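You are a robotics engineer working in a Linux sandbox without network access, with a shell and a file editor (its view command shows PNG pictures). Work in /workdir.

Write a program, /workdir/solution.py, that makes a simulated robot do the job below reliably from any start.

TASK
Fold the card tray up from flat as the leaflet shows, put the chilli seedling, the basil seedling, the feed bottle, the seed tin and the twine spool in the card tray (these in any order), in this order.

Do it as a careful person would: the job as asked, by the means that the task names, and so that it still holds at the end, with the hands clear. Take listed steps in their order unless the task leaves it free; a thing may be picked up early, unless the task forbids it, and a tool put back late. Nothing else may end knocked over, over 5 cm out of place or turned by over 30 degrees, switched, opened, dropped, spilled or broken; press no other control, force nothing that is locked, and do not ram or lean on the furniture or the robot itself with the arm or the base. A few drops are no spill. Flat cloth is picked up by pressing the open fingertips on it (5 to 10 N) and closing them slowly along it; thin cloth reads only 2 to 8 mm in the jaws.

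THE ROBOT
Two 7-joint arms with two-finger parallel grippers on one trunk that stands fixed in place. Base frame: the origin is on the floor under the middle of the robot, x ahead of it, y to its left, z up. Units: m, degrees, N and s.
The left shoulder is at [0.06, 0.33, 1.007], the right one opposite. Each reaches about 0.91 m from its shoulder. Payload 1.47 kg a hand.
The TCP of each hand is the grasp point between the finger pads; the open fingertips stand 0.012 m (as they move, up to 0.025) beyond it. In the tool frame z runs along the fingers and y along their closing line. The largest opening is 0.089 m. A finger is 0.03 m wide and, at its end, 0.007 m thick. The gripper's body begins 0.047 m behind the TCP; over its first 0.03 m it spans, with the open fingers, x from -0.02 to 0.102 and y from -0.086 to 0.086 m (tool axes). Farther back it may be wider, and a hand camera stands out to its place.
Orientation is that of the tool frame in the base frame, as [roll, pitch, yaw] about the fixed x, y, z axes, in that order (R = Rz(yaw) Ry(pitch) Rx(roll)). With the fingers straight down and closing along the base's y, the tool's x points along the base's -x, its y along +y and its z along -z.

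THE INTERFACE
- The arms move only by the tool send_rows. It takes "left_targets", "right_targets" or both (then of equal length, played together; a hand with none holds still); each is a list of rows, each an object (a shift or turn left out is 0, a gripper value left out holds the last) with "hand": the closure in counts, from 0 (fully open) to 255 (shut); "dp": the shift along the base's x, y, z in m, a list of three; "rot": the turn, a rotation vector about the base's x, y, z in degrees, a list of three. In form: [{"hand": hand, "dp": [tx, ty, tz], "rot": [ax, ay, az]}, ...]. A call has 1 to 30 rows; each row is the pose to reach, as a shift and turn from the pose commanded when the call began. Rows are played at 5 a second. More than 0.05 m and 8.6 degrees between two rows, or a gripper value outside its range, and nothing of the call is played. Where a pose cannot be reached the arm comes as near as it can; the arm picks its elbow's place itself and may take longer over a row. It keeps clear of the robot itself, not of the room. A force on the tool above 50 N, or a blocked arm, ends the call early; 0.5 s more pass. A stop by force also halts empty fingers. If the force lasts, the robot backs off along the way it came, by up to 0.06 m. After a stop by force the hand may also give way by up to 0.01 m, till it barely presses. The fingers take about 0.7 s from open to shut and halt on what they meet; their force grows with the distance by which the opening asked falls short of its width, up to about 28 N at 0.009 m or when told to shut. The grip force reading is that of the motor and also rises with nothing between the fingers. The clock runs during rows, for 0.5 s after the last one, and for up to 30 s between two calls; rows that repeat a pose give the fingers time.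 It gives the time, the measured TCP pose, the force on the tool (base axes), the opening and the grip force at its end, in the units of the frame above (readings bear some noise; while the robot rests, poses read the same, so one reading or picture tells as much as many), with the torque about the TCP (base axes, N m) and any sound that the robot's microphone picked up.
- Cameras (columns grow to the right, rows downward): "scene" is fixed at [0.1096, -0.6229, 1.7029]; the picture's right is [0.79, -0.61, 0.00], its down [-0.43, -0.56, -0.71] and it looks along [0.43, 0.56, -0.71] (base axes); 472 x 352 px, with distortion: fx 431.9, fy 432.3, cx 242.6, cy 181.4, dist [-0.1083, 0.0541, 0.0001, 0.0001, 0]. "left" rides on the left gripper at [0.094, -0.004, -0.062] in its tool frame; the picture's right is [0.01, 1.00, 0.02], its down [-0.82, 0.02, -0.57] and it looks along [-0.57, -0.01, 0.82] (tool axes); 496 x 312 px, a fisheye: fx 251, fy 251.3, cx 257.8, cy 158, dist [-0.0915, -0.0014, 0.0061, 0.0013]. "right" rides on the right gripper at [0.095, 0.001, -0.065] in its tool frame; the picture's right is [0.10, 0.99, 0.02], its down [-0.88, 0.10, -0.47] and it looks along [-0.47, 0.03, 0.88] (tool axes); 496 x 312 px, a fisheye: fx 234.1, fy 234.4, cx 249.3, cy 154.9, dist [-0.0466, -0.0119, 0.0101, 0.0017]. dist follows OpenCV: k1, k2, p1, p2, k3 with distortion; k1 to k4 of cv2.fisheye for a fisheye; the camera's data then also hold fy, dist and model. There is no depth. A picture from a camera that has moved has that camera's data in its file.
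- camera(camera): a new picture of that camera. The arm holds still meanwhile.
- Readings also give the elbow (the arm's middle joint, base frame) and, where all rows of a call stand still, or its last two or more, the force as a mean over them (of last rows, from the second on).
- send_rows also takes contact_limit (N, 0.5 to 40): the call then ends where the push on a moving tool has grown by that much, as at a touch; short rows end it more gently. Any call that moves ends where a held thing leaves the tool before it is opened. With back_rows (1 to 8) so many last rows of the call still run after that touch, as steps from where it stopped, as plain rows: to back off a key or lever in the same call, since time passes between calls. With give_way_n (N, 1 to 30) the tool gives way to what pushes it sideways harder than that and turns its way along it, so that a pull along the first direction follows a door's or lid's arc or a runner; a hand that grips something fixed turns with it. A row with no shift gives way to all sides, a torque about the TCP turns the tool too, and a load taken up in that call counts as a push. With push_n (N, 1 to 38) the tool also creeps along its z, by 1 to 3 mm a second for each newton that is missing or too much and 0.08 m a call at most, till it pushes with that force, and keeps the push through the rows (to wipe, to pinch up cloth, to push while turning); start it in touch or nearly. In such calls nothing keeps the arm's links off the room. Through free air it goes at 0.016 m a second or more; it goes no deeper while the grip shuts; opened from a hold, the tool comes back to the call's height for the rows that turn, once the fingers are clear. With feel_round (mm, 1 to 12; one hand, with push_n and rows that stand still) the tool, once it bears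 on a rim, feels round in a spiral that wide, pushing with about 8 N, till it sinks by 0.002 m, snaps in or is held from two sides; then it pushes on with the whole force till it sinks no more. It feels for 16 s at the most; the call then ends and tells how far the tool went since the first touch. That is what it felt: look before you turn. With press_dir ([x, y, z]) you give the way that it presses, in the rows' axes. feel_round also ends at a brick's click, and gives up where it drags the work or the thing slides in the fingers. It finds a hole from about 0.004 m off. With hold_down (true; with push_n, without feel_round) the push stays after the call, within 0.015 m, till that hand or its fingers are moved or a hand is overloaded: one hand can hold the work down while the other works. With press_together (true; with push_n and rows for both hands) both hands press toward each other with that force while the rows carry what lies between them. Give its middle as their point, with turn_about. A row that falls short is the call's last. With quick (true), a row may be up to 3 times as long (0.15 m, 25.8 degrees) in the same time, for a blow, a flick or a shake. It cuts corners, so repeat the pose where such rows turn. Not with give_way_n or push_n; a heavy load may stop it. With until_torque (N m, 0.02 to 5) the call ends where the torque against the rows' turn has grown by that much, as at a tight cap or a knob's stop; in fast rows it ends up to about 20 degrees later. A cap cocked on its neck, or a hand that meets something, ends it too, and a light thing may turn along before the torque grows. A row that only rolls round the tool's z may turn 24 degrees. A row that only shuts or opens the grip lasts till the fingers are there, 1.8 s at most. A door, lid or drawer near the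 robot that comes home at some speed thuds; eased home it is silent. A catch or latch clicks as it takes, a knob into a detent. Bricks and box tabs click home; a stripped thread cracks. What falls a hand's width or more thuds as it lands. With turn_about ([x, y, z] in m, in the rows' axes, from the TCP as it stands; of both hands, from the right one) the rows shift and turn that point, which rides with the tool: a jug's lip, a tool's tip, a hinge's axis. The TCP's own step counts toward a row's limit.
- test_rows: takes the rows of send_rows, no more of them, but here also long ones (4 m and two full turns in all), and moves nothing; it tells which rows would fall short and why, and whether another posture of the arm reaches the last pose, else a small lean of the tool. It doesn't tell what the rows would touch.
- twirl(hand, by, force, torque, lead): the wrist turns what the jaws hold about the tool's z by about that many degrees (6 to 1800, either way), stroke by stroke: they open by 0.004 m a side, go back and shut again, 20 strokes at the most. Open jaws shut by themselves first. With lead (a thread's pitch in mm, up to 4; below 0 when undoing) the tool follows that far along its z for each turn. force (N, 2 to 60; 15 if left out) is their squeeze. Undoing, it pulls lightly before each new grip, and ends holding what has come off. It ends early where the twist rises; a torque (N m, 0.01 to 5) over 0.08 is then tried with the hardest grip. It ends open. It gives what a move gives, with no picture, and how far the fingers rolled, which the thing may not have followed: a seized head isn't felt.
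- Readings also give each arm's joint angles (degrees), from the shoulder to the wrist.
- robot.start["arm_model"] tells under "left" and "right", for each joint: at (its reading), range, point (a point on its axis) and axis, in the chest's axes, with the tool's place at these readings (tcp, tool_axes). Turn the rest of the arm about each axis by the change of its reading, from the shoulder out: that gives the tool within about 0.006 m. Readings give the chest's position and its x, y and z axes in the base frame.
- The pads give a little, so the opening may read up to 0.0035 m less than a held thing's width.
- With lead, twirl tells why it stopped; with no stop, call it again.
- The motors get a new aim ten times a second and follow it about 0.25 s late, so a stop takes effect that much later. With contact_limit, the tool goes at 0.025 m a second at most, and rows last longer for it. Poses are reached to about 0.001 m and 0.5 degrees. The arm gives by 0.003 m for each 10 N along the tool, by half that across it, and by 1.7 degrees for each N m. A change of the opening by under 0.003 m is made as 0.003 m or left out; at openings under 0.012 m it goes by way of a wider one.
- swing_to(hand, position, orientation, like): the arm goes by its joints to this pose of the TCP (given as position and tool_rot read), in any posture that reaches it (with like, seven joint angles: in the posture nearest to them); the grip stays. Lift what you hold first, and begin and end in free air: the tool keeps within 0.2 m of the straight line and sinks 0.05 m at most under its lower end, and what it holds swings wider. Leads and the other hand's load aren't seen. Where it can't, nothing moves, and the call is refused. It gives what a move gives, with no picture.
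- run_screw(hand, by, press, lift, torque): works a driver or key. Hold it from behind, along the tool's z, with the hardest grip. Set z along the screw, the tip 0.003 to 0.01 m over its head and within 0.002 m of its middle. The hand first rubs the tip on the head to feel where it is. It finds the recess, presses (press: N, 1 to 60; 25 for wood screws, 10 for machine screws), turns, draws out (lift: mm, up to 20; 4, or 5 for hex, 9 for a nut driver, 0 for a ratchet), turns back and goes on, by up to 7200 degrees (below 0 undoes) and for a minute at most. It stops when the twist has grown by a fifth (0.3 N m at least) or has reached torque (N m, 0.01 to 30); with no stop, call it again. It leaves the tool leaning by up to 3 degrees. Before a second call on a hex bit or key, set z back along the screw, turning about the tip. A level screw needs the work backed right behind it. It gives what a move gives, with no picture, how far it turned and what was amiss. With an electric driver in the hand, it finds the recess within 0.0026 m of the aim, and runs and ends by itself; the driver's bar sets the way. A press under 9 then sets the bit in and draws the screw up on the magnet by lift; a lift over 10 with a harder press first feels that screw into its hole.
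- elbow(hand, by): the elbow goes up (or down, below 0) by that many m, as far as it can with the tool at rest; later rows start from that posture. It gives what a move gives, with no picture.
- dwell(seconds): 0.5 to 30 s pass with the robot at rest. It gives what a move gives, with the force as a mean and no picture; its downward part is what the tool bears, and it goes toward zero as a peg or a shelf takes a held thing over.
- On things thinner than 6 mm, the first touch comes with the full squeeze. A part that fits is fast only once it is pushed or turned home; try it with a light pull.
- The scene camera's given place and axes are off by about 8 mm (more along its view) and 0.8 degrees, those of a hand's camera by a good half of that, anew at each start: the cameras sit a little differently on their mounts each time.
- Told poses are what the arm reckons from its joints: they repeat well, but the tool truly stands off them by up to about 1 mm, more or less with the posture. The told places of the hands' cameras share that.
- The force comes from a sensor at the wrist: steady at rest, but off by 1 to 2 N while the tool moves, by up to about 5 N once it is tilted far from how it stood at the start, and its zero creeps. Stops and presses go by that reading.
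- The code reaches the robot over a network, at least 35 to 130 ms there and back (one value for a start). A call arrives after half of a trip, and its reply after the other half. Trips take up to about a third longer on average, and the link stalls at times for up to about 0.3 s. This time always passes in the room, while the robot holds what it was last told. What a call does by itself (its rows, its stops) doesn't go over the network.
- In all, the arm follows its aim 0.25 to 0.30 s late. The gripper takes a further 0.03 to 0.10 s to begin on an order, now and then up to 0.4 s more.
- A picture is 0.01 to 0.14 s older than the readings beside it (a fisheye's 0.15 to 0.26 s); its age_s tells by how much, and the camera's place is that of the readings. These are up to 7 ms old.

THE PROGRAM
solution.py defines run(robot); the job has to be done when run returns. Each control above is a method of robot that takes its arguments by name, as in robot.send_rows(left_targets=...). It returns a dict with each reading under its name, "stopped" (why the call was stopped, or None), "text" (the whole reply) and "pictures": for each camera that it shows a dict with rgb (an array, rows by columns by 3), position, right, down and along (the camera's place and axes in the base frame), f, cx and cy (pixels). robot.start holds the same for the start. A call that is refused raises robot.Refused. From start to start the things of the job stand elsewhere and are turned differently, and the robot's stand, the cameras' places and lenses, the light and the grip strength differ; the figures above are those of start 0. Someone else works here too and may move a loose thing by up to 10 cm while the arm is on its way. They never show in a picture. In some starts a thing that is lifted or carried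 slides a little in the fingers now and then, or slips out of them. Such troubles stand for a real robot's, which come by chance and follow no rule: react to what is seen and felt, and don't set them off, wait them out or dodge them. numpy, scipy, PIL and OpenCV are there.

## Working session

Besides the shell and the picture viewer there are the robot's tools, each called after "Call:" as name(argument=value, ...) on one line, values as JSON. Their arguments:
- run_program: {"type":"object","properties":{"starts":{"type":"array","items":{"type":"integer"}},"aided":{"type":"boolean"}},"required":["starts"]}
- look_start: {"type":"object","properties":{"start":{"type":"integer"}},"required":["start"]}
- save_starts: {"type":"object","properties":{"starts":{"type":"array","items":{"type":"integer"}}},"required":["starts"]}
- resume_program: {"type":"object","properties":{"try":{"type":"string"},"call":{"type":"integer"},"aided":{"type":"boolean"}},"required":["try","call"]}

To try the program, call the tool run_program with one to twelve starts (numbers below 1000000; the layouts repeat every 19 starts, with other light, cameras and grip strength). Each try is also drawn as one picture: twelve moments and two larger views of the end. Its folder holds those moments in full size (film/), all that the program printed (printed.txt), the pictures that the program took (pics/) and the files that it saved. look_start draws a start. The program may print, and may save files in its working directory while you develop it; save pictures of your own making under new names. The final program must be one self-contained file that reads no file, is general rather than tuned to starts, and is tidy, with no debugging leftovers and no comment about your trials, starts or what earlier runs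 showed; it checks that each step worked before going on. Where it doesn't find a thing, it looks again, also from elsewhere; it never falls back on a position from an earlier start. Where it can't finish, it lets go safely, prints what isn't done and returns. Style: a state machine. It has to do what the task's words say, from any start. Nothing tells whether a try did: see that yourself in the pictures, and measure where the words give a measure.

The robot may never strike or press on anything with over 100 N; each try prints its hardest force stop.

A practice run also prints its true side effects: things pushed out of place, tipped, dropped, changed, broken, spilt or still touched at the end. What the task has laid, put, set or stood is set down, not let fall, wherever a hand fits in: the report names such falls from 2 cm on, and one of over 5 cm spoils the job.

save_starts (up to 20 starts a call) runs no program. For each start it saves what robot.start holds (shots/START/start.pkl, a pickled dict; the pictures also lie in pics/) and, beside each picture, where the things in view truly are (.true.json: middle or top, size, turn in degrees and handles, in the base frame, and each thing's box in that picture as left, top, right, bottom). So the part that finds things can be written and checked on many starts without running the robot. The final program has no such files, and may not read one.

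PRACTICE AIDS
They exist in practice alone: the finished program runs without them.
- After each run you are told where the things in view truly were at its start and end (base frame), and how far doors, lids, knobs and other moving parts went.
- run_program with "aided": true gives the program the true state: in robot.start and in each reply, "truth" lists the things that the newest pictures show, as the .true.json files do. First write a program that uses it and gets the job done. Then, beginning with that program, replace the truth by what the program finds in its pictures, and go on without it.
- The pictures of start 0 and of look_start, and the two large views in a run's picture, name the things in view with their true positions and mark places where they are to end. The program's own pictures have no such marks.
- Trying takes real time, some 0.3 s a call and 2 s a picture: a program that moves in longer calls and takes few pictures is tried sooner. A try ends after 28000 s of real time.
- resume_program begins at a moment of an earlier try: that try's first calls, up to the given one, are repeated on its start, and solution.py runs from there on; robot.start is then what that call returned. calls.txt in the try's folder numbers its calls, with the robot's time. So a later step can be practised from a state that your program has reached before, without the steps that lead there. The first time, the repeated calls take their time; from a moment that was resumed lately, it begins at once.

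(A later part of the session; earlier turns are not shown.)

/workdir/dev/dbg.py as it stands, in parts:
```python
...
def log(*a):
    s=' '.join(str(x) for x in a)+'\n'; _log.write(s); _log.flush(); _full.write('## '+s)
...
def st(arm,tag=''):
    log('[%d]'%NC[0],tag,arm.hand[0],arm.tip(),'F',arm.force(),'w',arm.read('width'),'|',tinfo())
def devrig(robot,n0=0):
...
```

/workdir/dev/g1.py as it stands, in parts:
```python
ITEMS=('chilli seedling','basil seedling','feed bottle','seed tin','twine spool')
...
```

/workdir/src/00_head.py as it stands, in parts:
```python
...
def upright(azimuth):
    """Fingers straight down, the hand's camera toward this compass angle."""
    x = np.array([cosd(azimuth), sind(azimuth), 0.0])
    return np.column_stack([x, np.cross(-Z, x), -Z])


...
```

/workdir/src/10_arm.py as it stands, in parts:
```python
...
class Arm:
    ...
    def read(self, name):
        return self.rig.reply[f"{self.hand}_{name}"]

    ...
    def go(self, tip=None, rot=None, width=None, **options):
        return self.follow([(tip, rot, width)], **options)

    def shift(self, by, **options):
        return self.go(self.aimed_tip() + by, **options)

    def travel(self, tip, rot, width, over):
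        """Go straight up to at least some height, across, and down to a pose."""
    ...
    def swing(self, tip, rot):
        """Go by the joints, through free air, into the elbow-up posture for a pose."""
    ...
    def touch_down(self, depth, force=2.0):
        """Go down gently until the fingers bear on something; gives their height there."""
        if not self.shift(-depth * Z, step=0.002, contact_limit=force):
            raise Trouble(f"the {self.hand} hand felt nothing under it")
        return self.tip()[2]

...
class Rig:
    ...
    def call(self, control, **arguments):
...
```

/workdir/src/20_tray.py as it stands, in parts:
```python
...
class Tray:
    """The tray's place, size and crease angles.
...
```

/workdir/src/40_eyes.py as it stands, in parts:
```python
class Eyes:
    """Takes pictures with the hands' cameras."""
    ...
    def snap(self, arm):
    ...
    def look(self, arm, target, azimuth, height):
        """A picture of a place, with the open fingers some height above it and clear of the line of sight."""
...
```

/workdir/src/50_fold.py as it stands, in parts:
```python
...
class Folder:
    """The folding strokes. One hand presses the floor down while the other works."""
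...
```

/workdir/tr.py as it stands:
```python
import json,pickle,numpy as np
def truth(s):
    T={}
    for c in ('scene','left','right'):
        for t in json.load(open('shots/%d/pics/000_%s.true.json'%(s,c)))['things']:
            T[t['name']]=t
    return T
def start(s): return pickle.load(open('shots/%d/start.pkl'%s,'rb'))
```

```bash
cd /workdir && cat src/50_fold.py; cat dev/g1.py dev/e10.py dev/dbg.py
```

```text
# ---------------------------------------------------------------- folding

class Folder:
    """The folding strokes. One hand presses the floor down while the other works."""

    def __init__(self, rig, tray):
        self.rig, self.tray = rig, tray

    def clearance(self):
        """A height for the fingertips above every panel."""
        return max(self.tray["z"] + 0.06, *(outline[:, 2].max() for outline, _ in self.tray.panels())) + 0.025

    def hold_place(self):
        """How far from the floor's middle, toward its own end, a hand holds."""
        return self.tray["length"] / 2 - 0.062

    def crosswise(self, end, lean):
        """The jaws closing across the tray, the camera and the wrist's lean toward an end."""
        return leaning(upright(self.tray["yaw"] + 90 * end), end * self.tray.axes()[1], lean)

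    def hold(self, end, force, side=0):
        """Press the floor down; with a side, stand back from that long wall and brace against a push on it."""
        arm, tray, lean = self.rig.arm(end), self.tray, 13
        spot = tray.at(-0.025 * side, end * self.hold_place())
        arm.travel(spot + 0.07 * Z, self.crosswise(end, lean), 0, self.clearance() + 0.02)
        floor = arm.touch_down(0.075) - FINGER_HALF_WIDTH * sind(lean)
        if abs(floor - tray["z"] - CARD) > 0.004:
            raise Trouble("the holding hand did not find the tray's floor")
        arm.hold_down(force, 6 * side * tray.axes()[0])

    def stand_back(self, end):
        tray = self.tray
        self.rig.arm(end).travel(tray.at(-0.02, end * 0.2, 0.17), self.crosswise(end, 0), None, self.clearance() + 0.04)

    def lift_edge(self, arm, hinge, out, length, angle, top, force, rot):
        """Raise a panel by the friction of the shut fingers on its free edge.

        A flat panel's edge lies level with the fingers' very end, so it is first flexed once:
        that leaves it a little off the table, where the fingers' side gets a firm purchase on it.
        """
        def edge(a):
            return length * (out * cosd(a) + Z * sind(a))

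        def arc(first, last):
            return [(arm.aimed_tip() + edge(a) - edge(first), None, None) for a in np.linspace(first, last, 7)[1:]]

        def carried(first, last, push):
            arm.press(-out, push, arc(first, last))
            return arm.force() @ out > 0.3 * push

        def engage():
            if rise < 0.002:
                if arm.touch_down(0.02) > self.tray["z"] + 0.002:
                    raise Trouble("the fingers came down on the card")
                arm.press(-Z, 4, [(None, None, None)] * 2 + [(arm.aimed_tip() - 0.009 * out, None, None)], step=0.002)
            else:
                arm.go(beside + rise * Z - 0.008 * out, step=0.003)
            loaded = arm.aimed_tip() + arm.give((arm.force() @ out - force) * out)
            arm.press(-out, force, [(loaded, None, None)], rest=4, step=0.003)

        beside, rise = hinge + out * (length * cosd(angle) + FINGER_END + 0.005), length * sind(angle) - 0.008
        arm.travel(beside + max(rise, 0.006) * Z, rot, 0, self.clearance())
        engage()
        if angle < 4:
            if not carried(0, 22, force):
                return arm.shift(0.04 * Z)
            carried(22, 11, 0.7 * force)
            arm.go(beside + 0.006 * Z, step=0.002)
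            engage()
        middle = min(angle + 22, 44)
        if carried(angle, middle, force) and carried(middle, 46, force):
            arm.follow(arc(46, top))
        return arm.shift(0.03 * Z + 0.025 * out, step=0.008)

    def lift_wall(self, side, force):
        tray = self.tray
        w, _, h = tray.measures()
        self.lift_edge(self.rig.left, tray.at(side * w, 0.03 - self.hold_place()), side * tray.axes()[0], h,
                       max(tray["wall", side], 0), 72, force, self.crosswise(1, 0))

    def crease_wall(self, side, top, seconds):
        """Bend a raised long wall far over and keep it there, so that it springs back to upright."""
        arm, tray = self.rig.left, self.tray
        w, _, h = tray.measures()
        y, radius = 0.105 - self.hold_place(), h - 0.01

        def point(x, z):
            return tray.at(side * (w + x), y, z), None, None

        def bent(a):
            return point(radius * cosd(a) + CARD / 2 * sind(a) + FINGER_END, CARD / 2 * (1 - cosd(a)) + radius * sind(a))

        arm.travel(point(h + 0.018, 0.01)[0], self.crosswise(1, 0), 0, self.clearance())
        arm.follow([point(0.011 + h * cosd(a), h * sind(a) - 0.018) for a in range(30, 90, 10)]
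                   + [bent(a) for a in np.linspace(90, top, 13)], step=0.012)
        arm.go(bent(top)[0] - arm.give(arm.force()))
        self.rig.call("dwell", seconds=seconds)
        arm.follow([bent(a) for a in np.linspace(top, 90, 7)] + [point(0.04, 0.04)], step=0.012)

    def astride(self, side, end, x, y, z, width):
        """The jaws astride a long wall: the outer pad x outside the wall and y beyond the ear's crease."""
        w, l, _ = self.tray.measures()
        return self.tray.at(side * (w + x - width / 2), end * (l - CARD + y), z), self.crosswise(end, 8), width

    def crease_ear(self, side, end, seconds):
        """Sweep an ear right round against its wall, so that it springs back to a right angle."""
        arm = self.rig.arm(end)

        def point(x, y, width=0.0, z=0.022):
            return self.astride(side, end, x, y, z, width)

        arm.travel(*point(0.06, 0.036, 0.075), self.clearance())
        arm.follow([point(x, y, 0.042) for x, y in ((0, 0.042), (-0.015, 0.046), (-0.028, 0.04), (-0.04, 0.015), (-0.042, -0.008))]
                   + [point(-0.031, -0.027, 0.03), point(-0.014, -0.032)], step=0.012)
        self.rig.call("dwell", seconds=seconds)
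        arm.follow([point(-0.031, -0.027), point(-0.04, -0.01), point(-0.038, 0.024), point(-0.038, 0.024, z=0.08)], step=0.012)

    def square_wall(self, side, end):
        """Nudge a long wall in as far as it goes freely."""
        arm = self.rig.arm(end)

        def point(x, z=0.04):
            return self.astride(side, end, x, -0.037, z, 0.04)

        arm.travel(*point(0.022), self.clearance())
        arm.follow([point(-0.006)], step=0.002, contact_limit=2)
        arm.follow([point(0.015), point(0.015, 0.08)], step=0.01)

    def lengthwise(self, end, u, z, lean, width):
        """The jaws closing along the tray: the outer pad's end u inside an end's crease, the wrist leaning out."""
        tray = self.tray
        return (tray.at(0, end * (tray["length"] / 2 - u - width / 2 * cosd(lean)), z + width / 2 * sind(lean)),
                leaning(upright(tray["yaw"]), end * tray.axes()[1], lean), width)

    def lift_flap(self, end, force):
        """Bend an end's inner wall up a little, so that a finger fits under it."""
        tray = self.tray
        _, l, h = tray.measures()
        self.lift_edge(self.rig.arm(end), tray.at(0, end * (l + h + 0.0015)), end * tray.axes()[1], h + 0.0045,
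                       max(tray["inner", end], 0), 52, force, upright(tray["yaw"]))

    def raise_end(self, end):
        """Pinch the lifted inner wall and draw the end wall upright by it."""
        arm, h = self.rig.arm(end), self.tray["height"]
        outer, inner, depth = h + 0.0015, h + 0.0045, 0.024

        def grip(wall, flap, lean, width):
            return self.lengthwise(end, depth * sind(lean) - outer * cosd(wall) - inner * cosd(flap) - CARD / 2,
                                   outer * sind(wall) + inner * sind(flap) - depth * cosd(lean), lean, width)

        arm.travel(*self.lengthwise(end, 0.003 - outer - inner, 0.006, 30, 0.05), self.clearance())
        arm.follow([grip(3, 32, 30, 0.045), grip(8, 45, 30, 0.035), grip(14, 55, 30, 0.02), grip(18, 60, 30, 0),
                    (None, None, None)], step=0.007)
        if not 0.001 < arm.read("width") < 0.007:
            raise Trouble("the jaws missed the inner wall")
        arm.follow([grip(a, max(a, 60), 90 - max(a, 60), 0) for a in range(24, 91, 6)])
        arm.follow([self.lengthwise(end, -0.055, 0.1, 0, 0.05), self.lengthwise(end, -0.055, 0.14, 0, 0.05)], step=0.01)

    def roll_end(self, end):
        """Wipe the inner wall over the ears and down inside, and squeeze the two walls together."""
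        arm, h = self.rig.arm(end), self.tray["height"]

        def outer(u, z, lean, width):
            return self.lengthwise(end, u, z, lean, width)

        def inner(u, z, lean, width):
            return outer(u - width * cosd(lean), z - width * sind(lean), lean, width)

        arm.travel(*inner(-0.11, 0.055, 0, 0), self.clearance())
        arm.follow([inner(-0.055, 0.065, 15, 0), inner(-0.025, h + 0.018, 25, 0)], step=0.01)
        arm.follow([inner(0.018 * sind(a) - 0.002, h + 0.002 + 0.018 * cosd(a), 25, 0.024) for a in range(0, 111, 22)]
                   + [outer(-0.002, h - 0.02, 12, 0.024), outer(-0.002, h - 0.028, 0, 0.024)], step=0.004)
        arm.follow([outer(-0.002, h - 0.028, 0, 0.04), outer(-0.002, 0.016, 0, 0.04), outer(-0.002, 0.016, 0, 0.01)], step=0.004)
        arm.go(width=0)
        squeezed = arm.read("width")
        arm.follow([(None, None, 0.03), outer(-0.012, h + 0.03, 0, 0.03)], step=0.015)
        return squeezed

    def lock_end(self, end):
        """Press on an end wall's top to drive its tabs home."""
        arm, h = self.rig.arm(end), self.tray["height"]
        arm.travel(*self.lengthwise(end, 0.005, h + 0.014, 0, 0), self.clearance())
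        arm.touch_down(0.02)
        for force in (12, 23):
            arm.go(arm.tip() + arm.give(-force * Z), step=0.003)
        arm.relax()


ITEMS=('chilli seedling','basil seedling','feed bottle','seed tin','twine spool')
def truekey(k):
    S={-1:'front',1:'back'}; E={-1:'right',1:'left'}
    if k[0]=='wall': return 'card tray %s wall'%S[k[1]]
    if k[0]=='ear': return 'card tray %s %s ear'%(E[k[2]],S[k[1]])
    return 'card tray %s %s'%(E[k[1]],{'outer':'outer wall','top':'wall top','inner':'inner wall'}[k[0]])
def terr(t):
    T=TR['card tray']
    return 'err xy %s z %.1f yaw %.1f LW %s h %.4f'%(np.round((t.at()[:2]-T['centre'][:2])*1000,1),(t['z']-T['foot_top_z'][0])*1000,t['yaw']-T['yaw']-90,np.round((np.array([t['length'],t['width']])-T['size'][:2])*1000,1),t['height'])
def wrap(cls,names):
    for n in names:
        def f(self,*a,_f=getattr(cls,n),_n=n,**k):
            r=_f(self,*a,**k); log('[%d] %.0fs'%(NC[0],self.rig.reply['clock']),_n,a,'' if r is None else r,'|',tinfo()); return r
        setattr(cls,n,f)
wrap(Folder,'hold lift_wall crease_wall crease_ear square_wall lift_flap raise_end roll_end lock_end'.split())
def resume(robot,n,vals,mounts):
    g=devrig(robot,n); eyes=Eyes(g); t=Tray(0.74); t.values.update(vals)
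    for h in HANDS: eyes.mounts[h][:]=mounts[h]
    return g,eyes,t,Folder(g,t)
def run(robot):
  try:
    g=devrig(robot); l,r=g.left,g.right; eyes=Eyes(g); t=Tray(0.74); F=Folder(g,t)
    l.swing(np.array([0.45,0.28,1.04]),upright(90)); r.swing(np.array([0.42,-0.25,1.0]),upright(-90))
    v=eyes.snap(l); m=search_tray(v,t,0.3,range(-84,91,6),(0.95,1.05)); sh=fit_tray([v],t,PLACE+SIZE,[v.mount],(14,8,4,3)); log(m,sh,terr(t))
    vs=[v,eyes.look(l,t.at()-0.03*Y,90,0.3),eyes.look(l,t.at(),0,0.28)]
    sh=fit_tray(vs,t,PLACE+SIZE+('z',),[v.mount],(14,8,4,3)); log(sh,terr(t),v.mount)
    e,yaw=find_mat(vs,t); R=turn(Z,yaw); log('mat',e,yaw)
    for az in (-90,0): eyes.look(r,e+R@[0.19,-0.3,0],yaw+az,0.22)
    F.stand_back(-1) if 0 else eyes.look(r,e+R@[0.15,-0.33,0],yaw-60,0.2)
    it=(np.array([TR[n]['centre'] for n in ITEMS])-e)@R
    goal=e+R@[0.14,it[:,1].max()+0.30,0]; goal+=R[:,0]*np.clip(0.43-goal[0],0,0.035)
    def drag(p,way):
        l.travel(p+0.02*Z,upright(t['yaw']+45),0,t['z']+0.05); z=l.touch_down(0.04); t['z']=z-CARD
        l.hold_down(12); p0=l.aimed_tip(); R0=l.aim[1]
        l.press(-Z,12,[(p0+d,turn(Z,a)@R0,None) for d,a in way],step=0.008); l.relax()
    for i in range(5):
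        d=(goal-t.at())*[1,1,0]; a=yaw-t['yaw']
        if np.linalg.norm(d)>(0.008 if abs(a)<4 else 0.03) or (i==0 and abs(a)<4):
            drag(t.at(),[(d,0)]); t['x']+=d[0]; t['y']+=d[1]
        elif abs(a)>=4:
            p=t.at(0,t['length']/2+0.085); piv=t.at(0,-0.1)
            drag(p,[(turn(Z,b)@(p-piv)+piv-p,b) for b in np.linspace(0,a,7)[1:]]); t['x'],t['y'],_=turn(Z,a)@(t.at()-piv)+piv; t['yaw']+=a
        else: break
        v=eyes.look(l,t.at(),t['yaw']+20,0.24); m=search_tray(v,t,0.12,range(-30,31,5)); sh=fit_tray([v],t,PLACE); log('align',d,'%.1f'%a,m,sh,terr(t),tinfo())
    vs=[v]+[eyes.look(l,t.at(0,y),t['yaw']+az,h) for y,az,h in ((0.1,-80,0.2),(0.08,0,0.15),(0.1,90,0.18))]
    F.stand_back(1)
    vs+=[eyes.look(r,t.at(0,-y),t['yaw']-az,h) for y,az,h in ((0.12,-80,0.2),(0.08,0,0.15),(0.1,90,0.18))]
    sh=fit_tray(vs,t,PLACE+SIZE,list(eyes.mounts.values()),(14,8,4,3)); log('[%d] calib'%NC[0],sh,terr(t),eyes.mounts)
    def see(e,az=90,h=0.18):
        v=eyes.look(g.arm(e),t.at(0,e*(0.1 if az else 0.14)),t['yaw']+az*e,h)
        for k in t.values:
            if isinstance(k,tuple) and truekey(k) in TR: t[k]=TR[truekey(k)]['now']
        sh=fit_tray([v],t,PLACE); log('  [%d] see %.2f'%(NC[0],sh),terr(t)[:34],tinfo())
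        pickle.dump((t.values,eyes.mounts),open('s%03d.pkl'%NC[0],'wb'))
    for s in BOTH:
        F.hold(-1,35,s); see(1)
        for N in (14,15,17):
            F.lift_wall(s,N); see(1)
            if t['wall',s]>24: break
        else: return
        F.crease_wall(s,160,5); see(1)
    for s in BOTH: F.crease_ear(s,1,1); see(1)
    F.stand_back(1); F.stand_back(-1); F.hold(1,28); see(-1)
    for s in BOTH: F.crease_ear(s,-1,1); see(-1)
    for e in (-1,1):
        if e>0: F.stand_back(-1); F.stand_back(1); F.hold(-1,28); see(1)
        for s in BOTH: F.square_wall(s,e)
        see(e,0)
        for N in (10,11,13):
            F.lift_flap(e,N); see(e,0)
            if t['inner',e]+t['top',e]>15: break
        else: return
        F.raise_end(e); see(e,0); F.roll_end(e); see(e,0); F.lock_end(e); see(e,0); see(e)
    F.stand_back(-1); F.stand_back(1); see(-1,0); see(-1)
  except Exception: log(traceback.format_exc())
ARM= {'arm_model': {'left': {'at': [50.56, -14.46, -23.06, 117.54, -5.78, 75.85, -150.41], 'range': [[-175.0, 175.0], [-116.0, 118.0], [-175.0, 175.0], [-3.0, 181.0], [-175.0, 175.0], [-95.0, 178.0], [-175.0, 175.0]], 'point': [[0.06, 0.33, 0.0], [0.06, 0.33, 0.0], [0.0135, 0.3865, 0.2837], [0.0591, 0.3635, 0.2958], [0.3682, 0.1971, 0.287], [0.3682, 0.1971, 0.287], [0.4344, 0.1595, 0.1901]], 'axis': [[0.0, 0.0, -1.0], [0.7723, 0.6353, 0.0], [0.1587, -0.1929, -0.9683], [0.4696, 0.8774, -0.0978], [-0.8435, 0.4786, 0.2439], [0.4935, 0.8698, -0.0002], [-0.0004, 0.0004, 1.0]], 'slides': [False, False, False, False, False, False, False], 'tcp': [0.4344, 0.1595, 0.0403], 'tool_axes': [[-1.0, -0.0003, -0.0004], [-0.0003, 1.0, -0.0004], [0.0004, -0.0004, -1.0]]}, 'right': {'at': [-30.99, 8.5, -9.66, 104.61, 1.54, 67.05, 138.81], 'range': [[-175.0, 175.0], [-116.0, 118.0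], [-175.0, 175.0], [-3.0, 181.0], [-175.0, 175.0], [-95.0, 178.0], [-175.0, 175.0]], 'point': [[0.06, -0.33, 0.0], [0.06, -0.33, 0.0], [0.0971, -0.3523, 0.2898], [0.1365, -0.3862, 0.2821], [0.398, -0.612, 0.2197], [0.398, -0.612, 0.2197], [0.4552, -0.662, 0.1227]], 'axis': [[0.0, 0.0, 1.0], [0.5149, 0.8573, 0.0], [0.1267, -0.0761, 0.989], [0.6499, 0.7596, -0.0248], [0.6932, -0.6058, -0.3905], [0.658, 0.753, -0.0001], [-0.0005, 0.0003, -1.0]], 'slides': [False, False, False, False, False, False, False], 'tcp': [0.4551, -0.662, -0.0271], 'tool_axes': [[-1.0, -0.0008, 0.0005], [-0.0008, 1.0, 0.0003], [-0.0005, 0.0003, -1.0]]}}, 'chest position': [-0.0, -0.0002, 1.0071]}
import pickle, traceback
np.set_printoptions(precision=4,suppress=True,linewidth=200)
_log=open('log.txt','w'); _full=open('full.txt','w'); TR={}; NC=[0]
def log(*a):
    s=' '.join(str(x) for x in a)+'\n'; _log.write(s); _log.flush(); _full.write('## '+s)
print=log
def _note(rep):
    for t in rep.get('truth') or []: TR[t['name']]=t
def angles():
    return ' '.join('%s=%.0f'%(''.join(w[0] for w in n.split()[2:]),t['now']) for n,t in sorted(TR.items()) if abs(t.get('now',0))>1.5)
def tinfo():
    t=TR.get('card tray',{}); return '%s %s %s t%s'%(angles(),t.get('centre'),t.get('yaw'),t.get('tilt'))
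_call=Rig.call
def _dcall(self,control,**a):
    rep=_call(self,control,**a); _note(rep); NC[0]+=1
    extra=[l for l in rep['text'].split('\n') if not l.startswith(('left','right','chest','clock','stops so far'))]
    h='left' if 'left_targets' in a or a.get('hand')=='left' or a.get('camera')=='left' else 'right'
    r=self.reply
    _full.write('%d %s %s t=%s p%s F%s w%s g%s q%s | %s %s\n'%(NC[0],control,h,r['clock'],getattr(self,h).tip(),r[h+'_ft_force'],r[h+'_width'],r[h+'_finger_force'],np.round(r[h+'_joint angles']).astype(int),tinfo(),extra if control!='camera' else ''));_full.flush()
    if control=='camera':
        pickle.dump({'pic':rep['pictures'][a['camera']],'cam':a['camera'],'truth':rep.get('truth'),'reply':{k:v for k,v in r.items() if k!='pictures'}},open('p%03d.pkl'%NC[0],'wb'))
    elif extra and 'as much as was asked' not in extra[0]: log('  [%d]'%NC[0],h,[e[:220] for e in extra])
    return rep
Rig.call=_dcall
def st(arm,tag=''):
    log('[%d]'%NC[0],tag,arm.hand[0],arm.tip(),'F',arm.force(),'w',arm.read('width'),'|',tinfo())
def devrig(robot,n0=0):
    NC[0]=n0
    if 'arm_model' not in robot.start: robot.start.update(ARM)
    if 'left_position' not in robot.start:
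        robot.start.update(robot.dwell(seconds=0.5)); NC[0]+=1
    _note(robot.start); g=Rig(robot)
    for a in (g.left,g.right):
        if np.linalg.norm(a.force())>2: a.aim=(a.aim[0]-a.give(a.force()),a.aim[1]); a.crept=True
    return g
```

```bash
cd /workdir && cat dev/S.py dev/mk dev/lg dev/fl dev/sv dev/L dev/t4.py dev/t6.py; ls runs | tail -8; dev/lg runs/030_start3 170 | head -90
```

```text
import sys,glob; sys.path[:0]=['/workdir','/workdir/dev']
for f in sorted(glob.glob('/workdir/src/[0-8]*.py')): exec(compile(open(f).read(),f,'exec'))
import tr,pickle,time
np.set_printoptions(precision=4,suppress=True,linewidth=200)
def mkview(pic,reply,hand,mount=None):
    v=View(pic,np.zeros(6) if mount is None else mount)
    for h in HANDS:
        pos=np.array(reply[h+'_position']); rot=Rotation.from_euler('xyz',reply[h+'_tool_rot'],degrees=True).as_matrix()
        for b in hand_boxes(reply[h+'_width'])[:4 if h==hand else None]: v.hide(pos+b@rot.T)
    return v
def overlay(v,t,k=1):
    im=cv2.resize((v.rgb*(0.6+0.4*v.clear[...,None])).astype('u1'),None,fx=k,fy=k,interpolation=cv2.INTER_CUBIC)
    for c in t.faces(v.eye()):
        p=np.concatenate(np.linspace(c,np.roll(c,-1,0),6,endpoint=False,axis=1))
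        cv2.polylines(im,[np.round(((v.project(p)+.5)*k-.5)*16).astype('i4')],True,(0,0,255),1,cv2.LINE_AA,4)
    return im
def mont(ims,cols,out='/workdir/v/o.png'):
    ims=list(ims)
    while len(ims)%cols: ims.append(ims[0]*0)
    cv2.imwrite(out,np.vstack([np.hstack(ims[i:i+cols]) for i in range(0,len(ims),cols)])[...,::-1])
def load(run,n,mounts=None):
    d=pickle.load(open('/workdir/runs/%s/p%03d.pkl'%(run,n),'rb'))
    v=mkview(d['pic'],d['reply'],d['cam'],None if mounts is None else mounts[d['cam']]); v.T={t['name']:t for t in d['truth'] or []}; v.cam=d['cam']; v.n=n; v.reply=d['reply']
    return v
def pics(run): return sorted(int(f[-7:-4]) for f in glob.glob('/workdir/runs/%s/p[0-9][0-9][0-9].pkl'%run))
def truetray(T,h):
    c=T['card tray']; t=Tray(c['foot_top_z'][0]); t.values.update(x=c['centre'][0],y=c['centre'][1],yaw=c['yaw']+90,length=c['size'][0],width=c['size'][1],height=h); return t
def state(run,n):
    vals,M=pickle.load(open('/workdir/runs/%s/s%03d.pkl'%(run,n),'rb')); t=Tray(0); t.values.update(vals); return load(run,n,M),t
#!/bin/bash
cd /workdir; cat src/[0-8]*.py dev/dbg.py "$@" > solution.py; python3 -m py_compile solution.py
#!/bin/bash
grep -v "stops so far: [0-9]*'\]" /workdir/runs/$1/log.txt | sed -E "s/; the commanded.*//; s/ z -?[0-9.]+ yaw/ yaw/; s/, 0\.7[0-9]*\] /] /" | cut -c1-${2:-190}
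#!/bin/bash
# fl run from to : compact full log
awk -v a=$2 -v b=$3 '$1+0>=a && $1+0<=b && $2!="camera" && $2!="dwellx"' /workdir/runs/$1/full.txt | sed -E "s/send_rows //; s/'stops so far: [0-9]+',? ?//; s/; the commanded.*//; s/\[\]//; s/the force on the tool changed by as much as was asked/touch/; ${4:-s/q\[[^]]*\] //}" | cut -c1-200
#!/usr/bin/env python3
import sys,pickle
v,m=pickle.load(open('/workdir/runs/%s/s%03d.pkl'%(sys.argv[1],int(sys.argv[2])),'rb'))
open('/workdir/dev/saved.py','w').write('SAVED=%r\n'%((int(sys.argv[2])-1,{k:float(x) for k,x in v.items()},{k:x.tolist() for k,x in m.items()}),))
#!/bin/bash
ls -d /workdir/runs/* | tail -1
from S import *
run=sys.argv[1]; last={}
for n in pics(run):
    d=pickle.load(open('/workdir/runs/%s/p%03d.pkl'%(run,n),'rb'))
    for t in d['truth'] or []:
        if 'card tray' in t['name']: continue
        p=last.get(t['name'])
        if p and np.linalg.norm(np.array(p[1])-t['centre'])>0.002: print(t['name'],p,'->',n,t['centre'])
        last[t['name']]=(n,t['centre'])
from S import *
ims=[]
for n in map(int,sys.argv[2:]):
    v,t=state(sys.argv[1],n); im=cv2.resize(v.rgb.astype('u1'),None,fx=2,fy=2,interpolation=cv2.INTER_CUBIC)
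    W,N,Fd,_=find_edges(v,t,3); P=v.project(W@np.concatenate(t.faces(v.eye())))
    for p,f in zip(P,Fd):
        cv2.circle(im,tuple(np.round(p*2+.5).astype(int)),1,(0,0,255) if np.linalg.norm(p-f)<1.5 else (255,0,0),-1)
    ims.append(im[:420,180:820])
mont(ims,2)
025_start8
026_start8
027_start0
027_start6
028_start3
029_start3
030_start0
030_start3grep: /workdir/runs/runs/030_start3/log.txt: No such file or directory
```

View /workdir/start0/pics/000_scene.png

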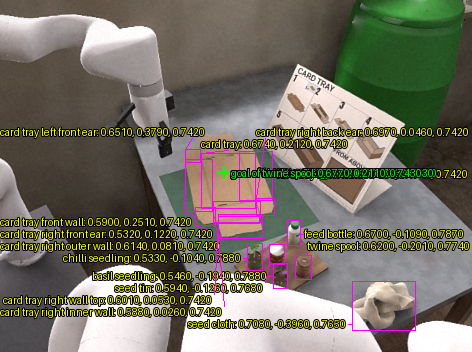

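```bash
cd /workdir && dev/lg 030_start3 150 | grep -v " see " | head -70; dev/lg 030_start0 150 | head -30
```

```text
0.5928818 1.0 err xy [-4.7  0.5] yaw -0.2 LW [0.7 0. ] h 0.0527
1.0 err xy [-1.5 -0.1] yaw -0.3 LW [-1.7 -0.7] h 0.0524 [ 0.0013  0.0002  0.0002  0.0055 -0.0054 -0.0077]
mat [0.265  0.1497 0.7442] -0.7638931274414062
align [-0.0055  0.0514  0.    ] 43.6 0.6477925 0.975 err xy [-0.5  0.3] yaw -0.2 LW [-1.7 -0.7] h 0.0524  [0.434, 0.234] -134.0 t0
align [-0.0035  0.009  -0.    ] 43.5 0.69118357 0.9053497942386831 err xy [-0.2 -0. ] yaw -0.3 LW [-1.7 -0.7] h 0.0524  [0.34, 0.266] -103.0 t0
align [ 0.0902 -0.0227 -0.    ] 12.6 0.60311776 1.0 err xy [-0.2 -0. ] yaw -0.6 LW [-1.7 -0.7] h 0.0524  [0.413, 0.247] -103.0 t0
align [ 0.0172 -0.0037 -0.    ] 12.9 0.5528492 1.0 err xy [-0.1 -0.3] yaw -0.0 LW [-1.7 -0.7] h 0.0524  [0.383, 0.25] -95.0 t0
align [ 0.0471 -0.0064 -0.    ] 4.3 0.599883 1.0 err xy [-0.2 -0.6] yaw -0.1 LW [-1.7 -0.7] h 0.0524  [0.42, 0.245] -95.0 t0
[81] calib 0.998576512455516 err xy [-0.4 -0.8] yaw 0.2 LW [1.3 1.1] h 0.0531 {'left': array([ 0.001 ,  0.0014, -0.0064,  0.0065, -0.0076, -0.0026]), 
[85] 150s hold (-1, 35, -1)  |  [0.42, 0.245] -95.0 t0
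[102] 180s lift_wall (-1, 14)  | fw=37 [0.422, 0.246] -96.0 t0
[110] 201s crease_wall (-1, 160, 5)  | fw=82 lfe=-39 rfe=-39 [0.422, 0.246] -96.0 t0
[118] 218s hold (-1, 35, 1)  | fw=82 lfe=-39 rfe=-39 [0.422, 0.246] -96.0 t0
[135] 246s lift_wall (1, 14)  | bw=38 fw=82 lfe=-39 rfe=-39 [0.422, 0.247] -96.0 t0
[143] 266s crease_wall (1, 160, 5)  | bw=82 fw=82 lbe=-37 lfe=-39 rbe=-38 rfe=-39 [0.422, 0.246] -96.0 t0
[150] 280s crease_ear (-1, 1, 1)  | bw=82 fw=82 lbe=-37 lfe=94 rbe=-38 rfe=-39 [0.422, 0.247] -95.0 t0
[157] 294s crease_ear (1, 1, 1)  | bw=82 fw=82 lbe=94 lfe=94 rbe=-38 rfe=-39 [0.423, 0.246] -96.0 t0
[167] 314s hold (1, 28)  | bw=82 fw=82 lbe=94 lfe=94 rbe=-38 rfe=-39 [0.423, 0.247] -96.0 t0
[174] 330s crease_ear (-1, -1, 1)  | bw=82 fw=76 lbe=94 lfe=94 rbe=-38 rfe=96 [0.423, 0.247] -96.0 t0
[181] 344s crease_ear (1, -1, 1)  | bw=78 fw=77 lbe=94 lfe=94 rbe=94 rfe=96 [0.423, 0.247] -96.0 t0
[187] 354s square_wall (-1, -1)  | bw=78 fw=92 lbe=94 lfe=94 rbe=94 rfe=96 [0.423, 0.247] -96.0 t0
[190] 361s square_wall (1, -1)  | bw=92 fw=92 lbe=94 lfe=94 rbe=94 rfe=96 [0.423, 0.247] -96.0 t0
[207] 391s lift_flap (-1, 10)  | bw=92 fw=92 lbe=94 lfe=94 rbe=94 rfe=96 riw=2 rwt=14 [0.423, 0.247] -96.0 t0
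[214] 406s raise_end (-1,)  | bw=92 fw=92 lbe=94 lfe=94 rbe=94 rfe=96 riw=4 row=40 rwt=15 [0.423, 0.247] -96.0 t0
[223] 427s roll_end (-1,) 0.0091 | bw=91 fw=91 lbe=94 lfe=94 rbe=90 rfe=90 riw=103 row=90 rwt=76 [0.423, 0.247] -96.0 t0
  [228] right ['heard: click, click', "stopped in row 8 (right hand): the force on the tool changed by as much as was asked
[231] 437s lock_end (-1,)  | bw=91 fw=91 lbe=94 lfe=94 rbe=90 rfe=90 riw=92 row=90 rwt=87 [0.423, 0.247] -96.0 t0
[244] 462s hold (-1, 28)  | bw=91 fw=91 lbe=94 lfe=94 rbe=90 rfe=90 riw=92 row=90 rwt=87 [0.422, 0.247] -96.0 t0
[250] 472s square_wall (-1, 1)  | bw=91 fw=91 lbe=94 lfe=94 rbe=90 rfe=90 riw=92 row=90 rwt=87 [0.422, 0.247] -96.0 t0
[253] 479s square_wall (1, 1)  | bw=91 fw=91 lbe=94 lfe=94 rbe=90 rfe=90 riw=92 row=90 rwt=87 [0.422, 0.247] -96.0 t0
[270] 509s lift_flap (1, 10)  | bw=91 fw=91 lbe=94 lfe=94 lwt=14 rbe=90 rfe=90 riw=92 row=90 rwt=87 [0.422, 0.247] -95.0 t0
[286] 536s lift_flap (1, 11)  | bw=91 fw=91 lbe=94 lfe=94 liw=2 lwt=20 rbe=90 rfe=90 riw=92 row=90 rwt=87 [0.422, 0.246] -95.0 t0
[293] 550s raise_end (1,)  | bw=91 fw=91 lbe=94 lfe=94 liw=3 low=87 lwt=21 rbe=90 rfe=90 riw=92 row=90 rwt=87 [0.422, 0.247] -95.0 t0
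[302] 570s roll_end (1,) 0.0217 | bw=91 fw=91 lbe=91 lfe=91 liw=34 low=89 lwt=55 rbe=90 rfe=90 riw=92 row=90 rwt=87 [0.422, 0.246] -95.0 t0
[310] 581s lock_end (1,)  | bw=91 fw=91 lbe=88 lfe=89 liw=48 low=31 lwt=62 rbe=90 rfe=90 riw=92 row=90 rwt=87 [0.422, 0.247] -95.0 t0
0.6176521 1.0 err xy [-3.   0.7] yaw 0.6 LW [-5.  -1.2] h 0.0544
1.0 err xy [ 0.3 -0.2] yaw 0.2 LW [1.  0.9] h 0.0554 [ 0.0012 -0.0027 -0.0023 -0.0043  0.0074 -0.0033]
mat [0.4643 0.1758 0.7314] -14.036239624023438
align [-0.0563  0.0015  0.    ] 10.7 0.44166055 0.596078431372549 err xy [8.4 3.1] yaw -0.9 LW [1.  0.9] h 0.0554  [0.629, 0.213] -115.0 t0
align [-0.0194 -0.0029 -0.    ] 11.9 0.42315978 0.4581818181818182 err xy [-0.1 -5. ] yaw 0.3 LW [1.  0.9] h 0.0554  [0.602, 0.22] -108.0 t0
align [ 0.0161 -0.0017 -0.    ] 3.7 0.45007208 0.31851851851851853 err xy [ 1.1 -5.3] yaw -0.0 LW [1.  0.9] h 0.0554  [0.614, 0.217] -108.0 t0
align [ 0.0029  0.0016 -0.    ] 4.0 0.4198921 0.3283582089552239 err xy [ 2.2 -6. ] yaw -0.8 LW [1.  0.9] h 0.0554  [0.605, 0.218] -105.0 t0
align [ 0.0108  0.0013 -0.    ] 1.8 0.4419836 0.44280442804428044 err xy [ 1.  -5.2] yaw -0.5 LW [1.  0.9] h 0.0554  [0.611, 0.218] -105.0 t0
[80] calib 0.9974457215836526 err xy [0.4 0. ] yaw -0.5 LW [0.4 0.2] h 0.0552 {'left': array([ 0.0005,  0.0022, -0.0081, -0.0043,  0.0079, -0.0056]), 
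  [84] right ['stopped in row 11 (right hand): the arm was blocked
[84] 151s hold (-1, 35, -1)  |  [0.611, 0.218] -105.0 t0
  [87] see 1.00 err xy [ 0.2 -0.1] yaw -0.5   [0.611, 0.218] -105.0 t0
[93] 166s lift_wall (-1, 14)  |  [0.631, 0.213] -105.0 t0
  [96] see 1.00 err xy [-0.3 -0.2] yaw -0.5   [0.631, 0.213] -105.0 t0
[111] 204s lift_wall (-1, 15)  |  [0.664, 0.206] -105.0 t0
  [115] see 0.00 err xy [-33.3   6.8] yaw -0.  [0.664, 0.206] -105.0 t0
Traceback (most recent call last):
  File "solution.py", line 845, in run
    F.lift_wall(s,N); see(1)
    ~~~~~~~~~~~^^^^^
  File "solution.py", line 800, in f
    r=_f(self,*a,**k); log('[%d] %.0fs'%(NC[0],self.rig.reply['clock']),_n,a,'' if r is None else r,'|',tinfo()); return r
  File "solution.py", line 641, in lift_wall
    self.lift_edge(self.rig.left, tray.at(side * w, 0.03 - self.hold_place()), side * tray.axes()[0], h,
    ~~~~~~~~~~~~~~^^^^^^^^^^^^^^^^^^^^^^^^^^^^^^^^^^^^^^^^^^^^^^^^^^^^^^^^^^^^^^^^^^^^^^^^^^^^^^^^^^^^^^
  File "solution.py", line 626, in lift_edge
    engage()
    ~~~~~~^^
```

```bash
cd /workdir && cat dev/layouts.py; python3 dev/layouts.py 2>&1 | head -30; cat tr.py
```

```text
import sys; sys.path.insert(0,'/workdir')
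import tr, numpy as np
for s in range(19):
    T=tr.truth(s); t=T['card tray']
    b=T.get('parts board',{}); l=T.get('leaflet',{})
    its=[T.get(n,{}).get('centre') for n in ('chilli seedling','basil seedling','feed bottle','seed tin','twine spool')]
    print(s,'tray',t['centre'][:2],t['yaw'],t['size'][:2],'board',b.get('centre',[0,0])[:2],b.get('yaw'),'leaf',l.get('centre',[0,0])[:2],l.get('yaw'))
    print('     ',[i and i[:2] for i in its])
0 tray [0.674, 0.212] -115.0 [0.232, 0.129] board [0, 0] None leaf [0, 0] None
      [[0.533, -0.104], [0.546, -0.194], [0.67, -0.109], [0.594, -0.126], [0.62, -0.201]]
1 tray [0.554, 0.18] -68.0 [0.216, 0.143] board [0.527, -0.145] -106.0 leaf [0, 0] None
      [[0.469, -0.092], [0.483, -0.175], [0.627, -0.139], [0.551, -0.114], [0.555, -0.198]]
2 tray [0.44, 0.212] -54.0 [0.216, 0.133] board [0.432, -0.153] -93.0 leaf [0, 0] None
      [[0.353, -0.123], [0.399, -0.187], [0.503, -0.124], [0.438, -0.13], [0.485, -0.197]]
3 tray [0.437, 0.192] -134.0 [0.223, 0.131] board [0.431, -0.117] -108.0 leaf [0, 0] None
      [[0.375, -0.056], [0.385, -0.135], [0.53, -0.12], [0.439, -0.091], [0.454, -0.157]]
4 tray [0.411, 0.266] -101.0 [0.218, 0.12] board [0.449, -0.099] -103.0 leaf [0, 0] None
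      [[0.387, -0.046], [0.395, -0.137], [0.545, -0.084], [0.463, -0.075], [0.493, -0.156]]
5 tray [0.66, 0.167] -101.0 [0.229, 0.135] board [0.501, -0.144] -94.0 leaf [0, 0] None
      [[0.426, -0.117], [0.448, -0.182], [0.591, -0.119], [0.519, -0.107], [0.553, -0.185]]
6 tray [0.51, 0.192] -52.0 [0.235, 0.136] board [0.543, -0.175] -86.0 leaf [0, 0] None
      [[0.461, -0.132], [0.499, -0.217], [0.634, -0.126], [0.552, -0.135], [0.603, -0.198]]
7 tray [0.442, 0.23] -88.0 [0.231, 0.134] board [0.448, -0.139] -94.0 leaf [0, 0] None
      [[0.377, -0.113], [0.391, -0.175], [0.537, -0.118], [0.449, -0.099], [0.484, -0.169]]
8 tray [0.506, 0.206] -90.0 [0.211, 0.145] board [0.548, -0.161] -81.0 leaf [0, 0] None
      [[0.479, -0.139], [0.512, -0.209], [0.617, -0.101], [0.547, -0.115], [0.586, -0.198]]
9 tray [0.573, 0.201] -127.0 [0.233, 0.147] board [0.553, -0.167] -98.0 leaf [0, 0] None
      [[0.494, -0.121], [0.51, -0.192], [0.622, -0.137], [0.551, -0.135], [0.582, -0.218]]
10 tray [0.405, 0.165] -84.0 [0.239, 0.139] board [0.425, -0.165] -76.0 leaf [0, 0] None
      [[0.342, -0.158], [0.407, -0.219], [0.479, -0.102], [0.433, -0.132], [0.489, -0.196]]
11 tray [0.545, 0.212] -113.0 [0.239, 0.13] board [0, 0] None leaf [0, 0] None
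      [[0.473, -0.094], [0.51, -0.156], [0.621, -0.106], [0.547, -0.108], [0.6, -0.172]]
12 tray [0.4, 0.183] -86.0 [0.237, 0.129] board [0.487, -0.138] -77.0 leaf [0, 0] None
      [[0.399, -0.122], [0.451, -0.193], [0.555, -0.071], [0.484, -0.112], [0.531, -0.174]]
13 tray [0.363, 0.24] -112.0 [0.229, 0.14] board [0.448, -0.109] -88.0 leaf [0, 0] None
      [[0.363, -0.068], [0.4, -0.149], [0.537, -0.066], [0.442, -0.082], [0.495, -0.152]]
14 tray [0.404, 0.235] -103.0 [0.228, 0.127] board [0.467, -0.125] -91.0 leaf [0, 0] None
      [[0.385, -0.088], [0.441, -0.162], [0.536, -0.095], [0.472, -0.077], [0.522, -0.168]]
import json,pickle,numpy as np
def truth(s):
    T={}
    for c in ('scene','left','right'):
        for t in json.load(open('shots/%d/pics/000_%s.true.json'%(s,c)))['things']:
            T[t['name']]=t
    return T
def start(s): return pickle.load(open('shots/%d/start.pkl'%s,'rb'))
```

```bash
cd /workdir && cat > dev/e12.py <<'EOF'
def run(robot):
  try:
    g=devrig(robot); l,r=g.left,g.right; eyes=Eyes(g); t=Tray(0.74); F=Folder(g,t)
    l.swing(np.array([0.45,0.28,1.04]),upright(90)); r.swing(np.array([0.42,-0.25,1.0]),upright(-90))
    eyes.look(r,np.array([0.5,-0.15,0.74]),-90,0.26)
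    c=np.mean([TR[n]['centre'] for n in ITEMS],0); c[2]=0.75
    for az,d in ((-90,0.05),(0,0),(90,-0.05)): eyes.look(r,c+d*X,az,0.2)
    for n in ITEMS:
        T=TR[n]; log(n,T['centre'],T['size'],T['foot_top_z'],{k:v for k,v in T.items() if k not in('name','centre','size','foot_top_z','box')})
        p=np.array(T['centre']); p[2]=T['foot_top_z'][0]
        r.travel(p+0.10*Z,upright(0),0.07,p[2]+0.1); eyes.snap(r)
        if n=='chilli seedling':
            r.go(rot=upright(0),width=0.056); r.go(p+0.008*Z,step=0.01); r.go(width=0); st(r,'grip'); log(r.read('finger_force'))
            r.shift(0.05*Z,step=0.01); g.call('dwell',seconds=1); st(r,'up'); eyes.snap(r); r.shift(-0.044*Z,step=0.01); r.touch_down(0.02); r.go(width=0.056); r.shift(0.1*Z)
  except Exception: log(traceback.format_exc())
EOF
dev/mk dev/g1.py dev/e12.py
```

```text
(no output)
```

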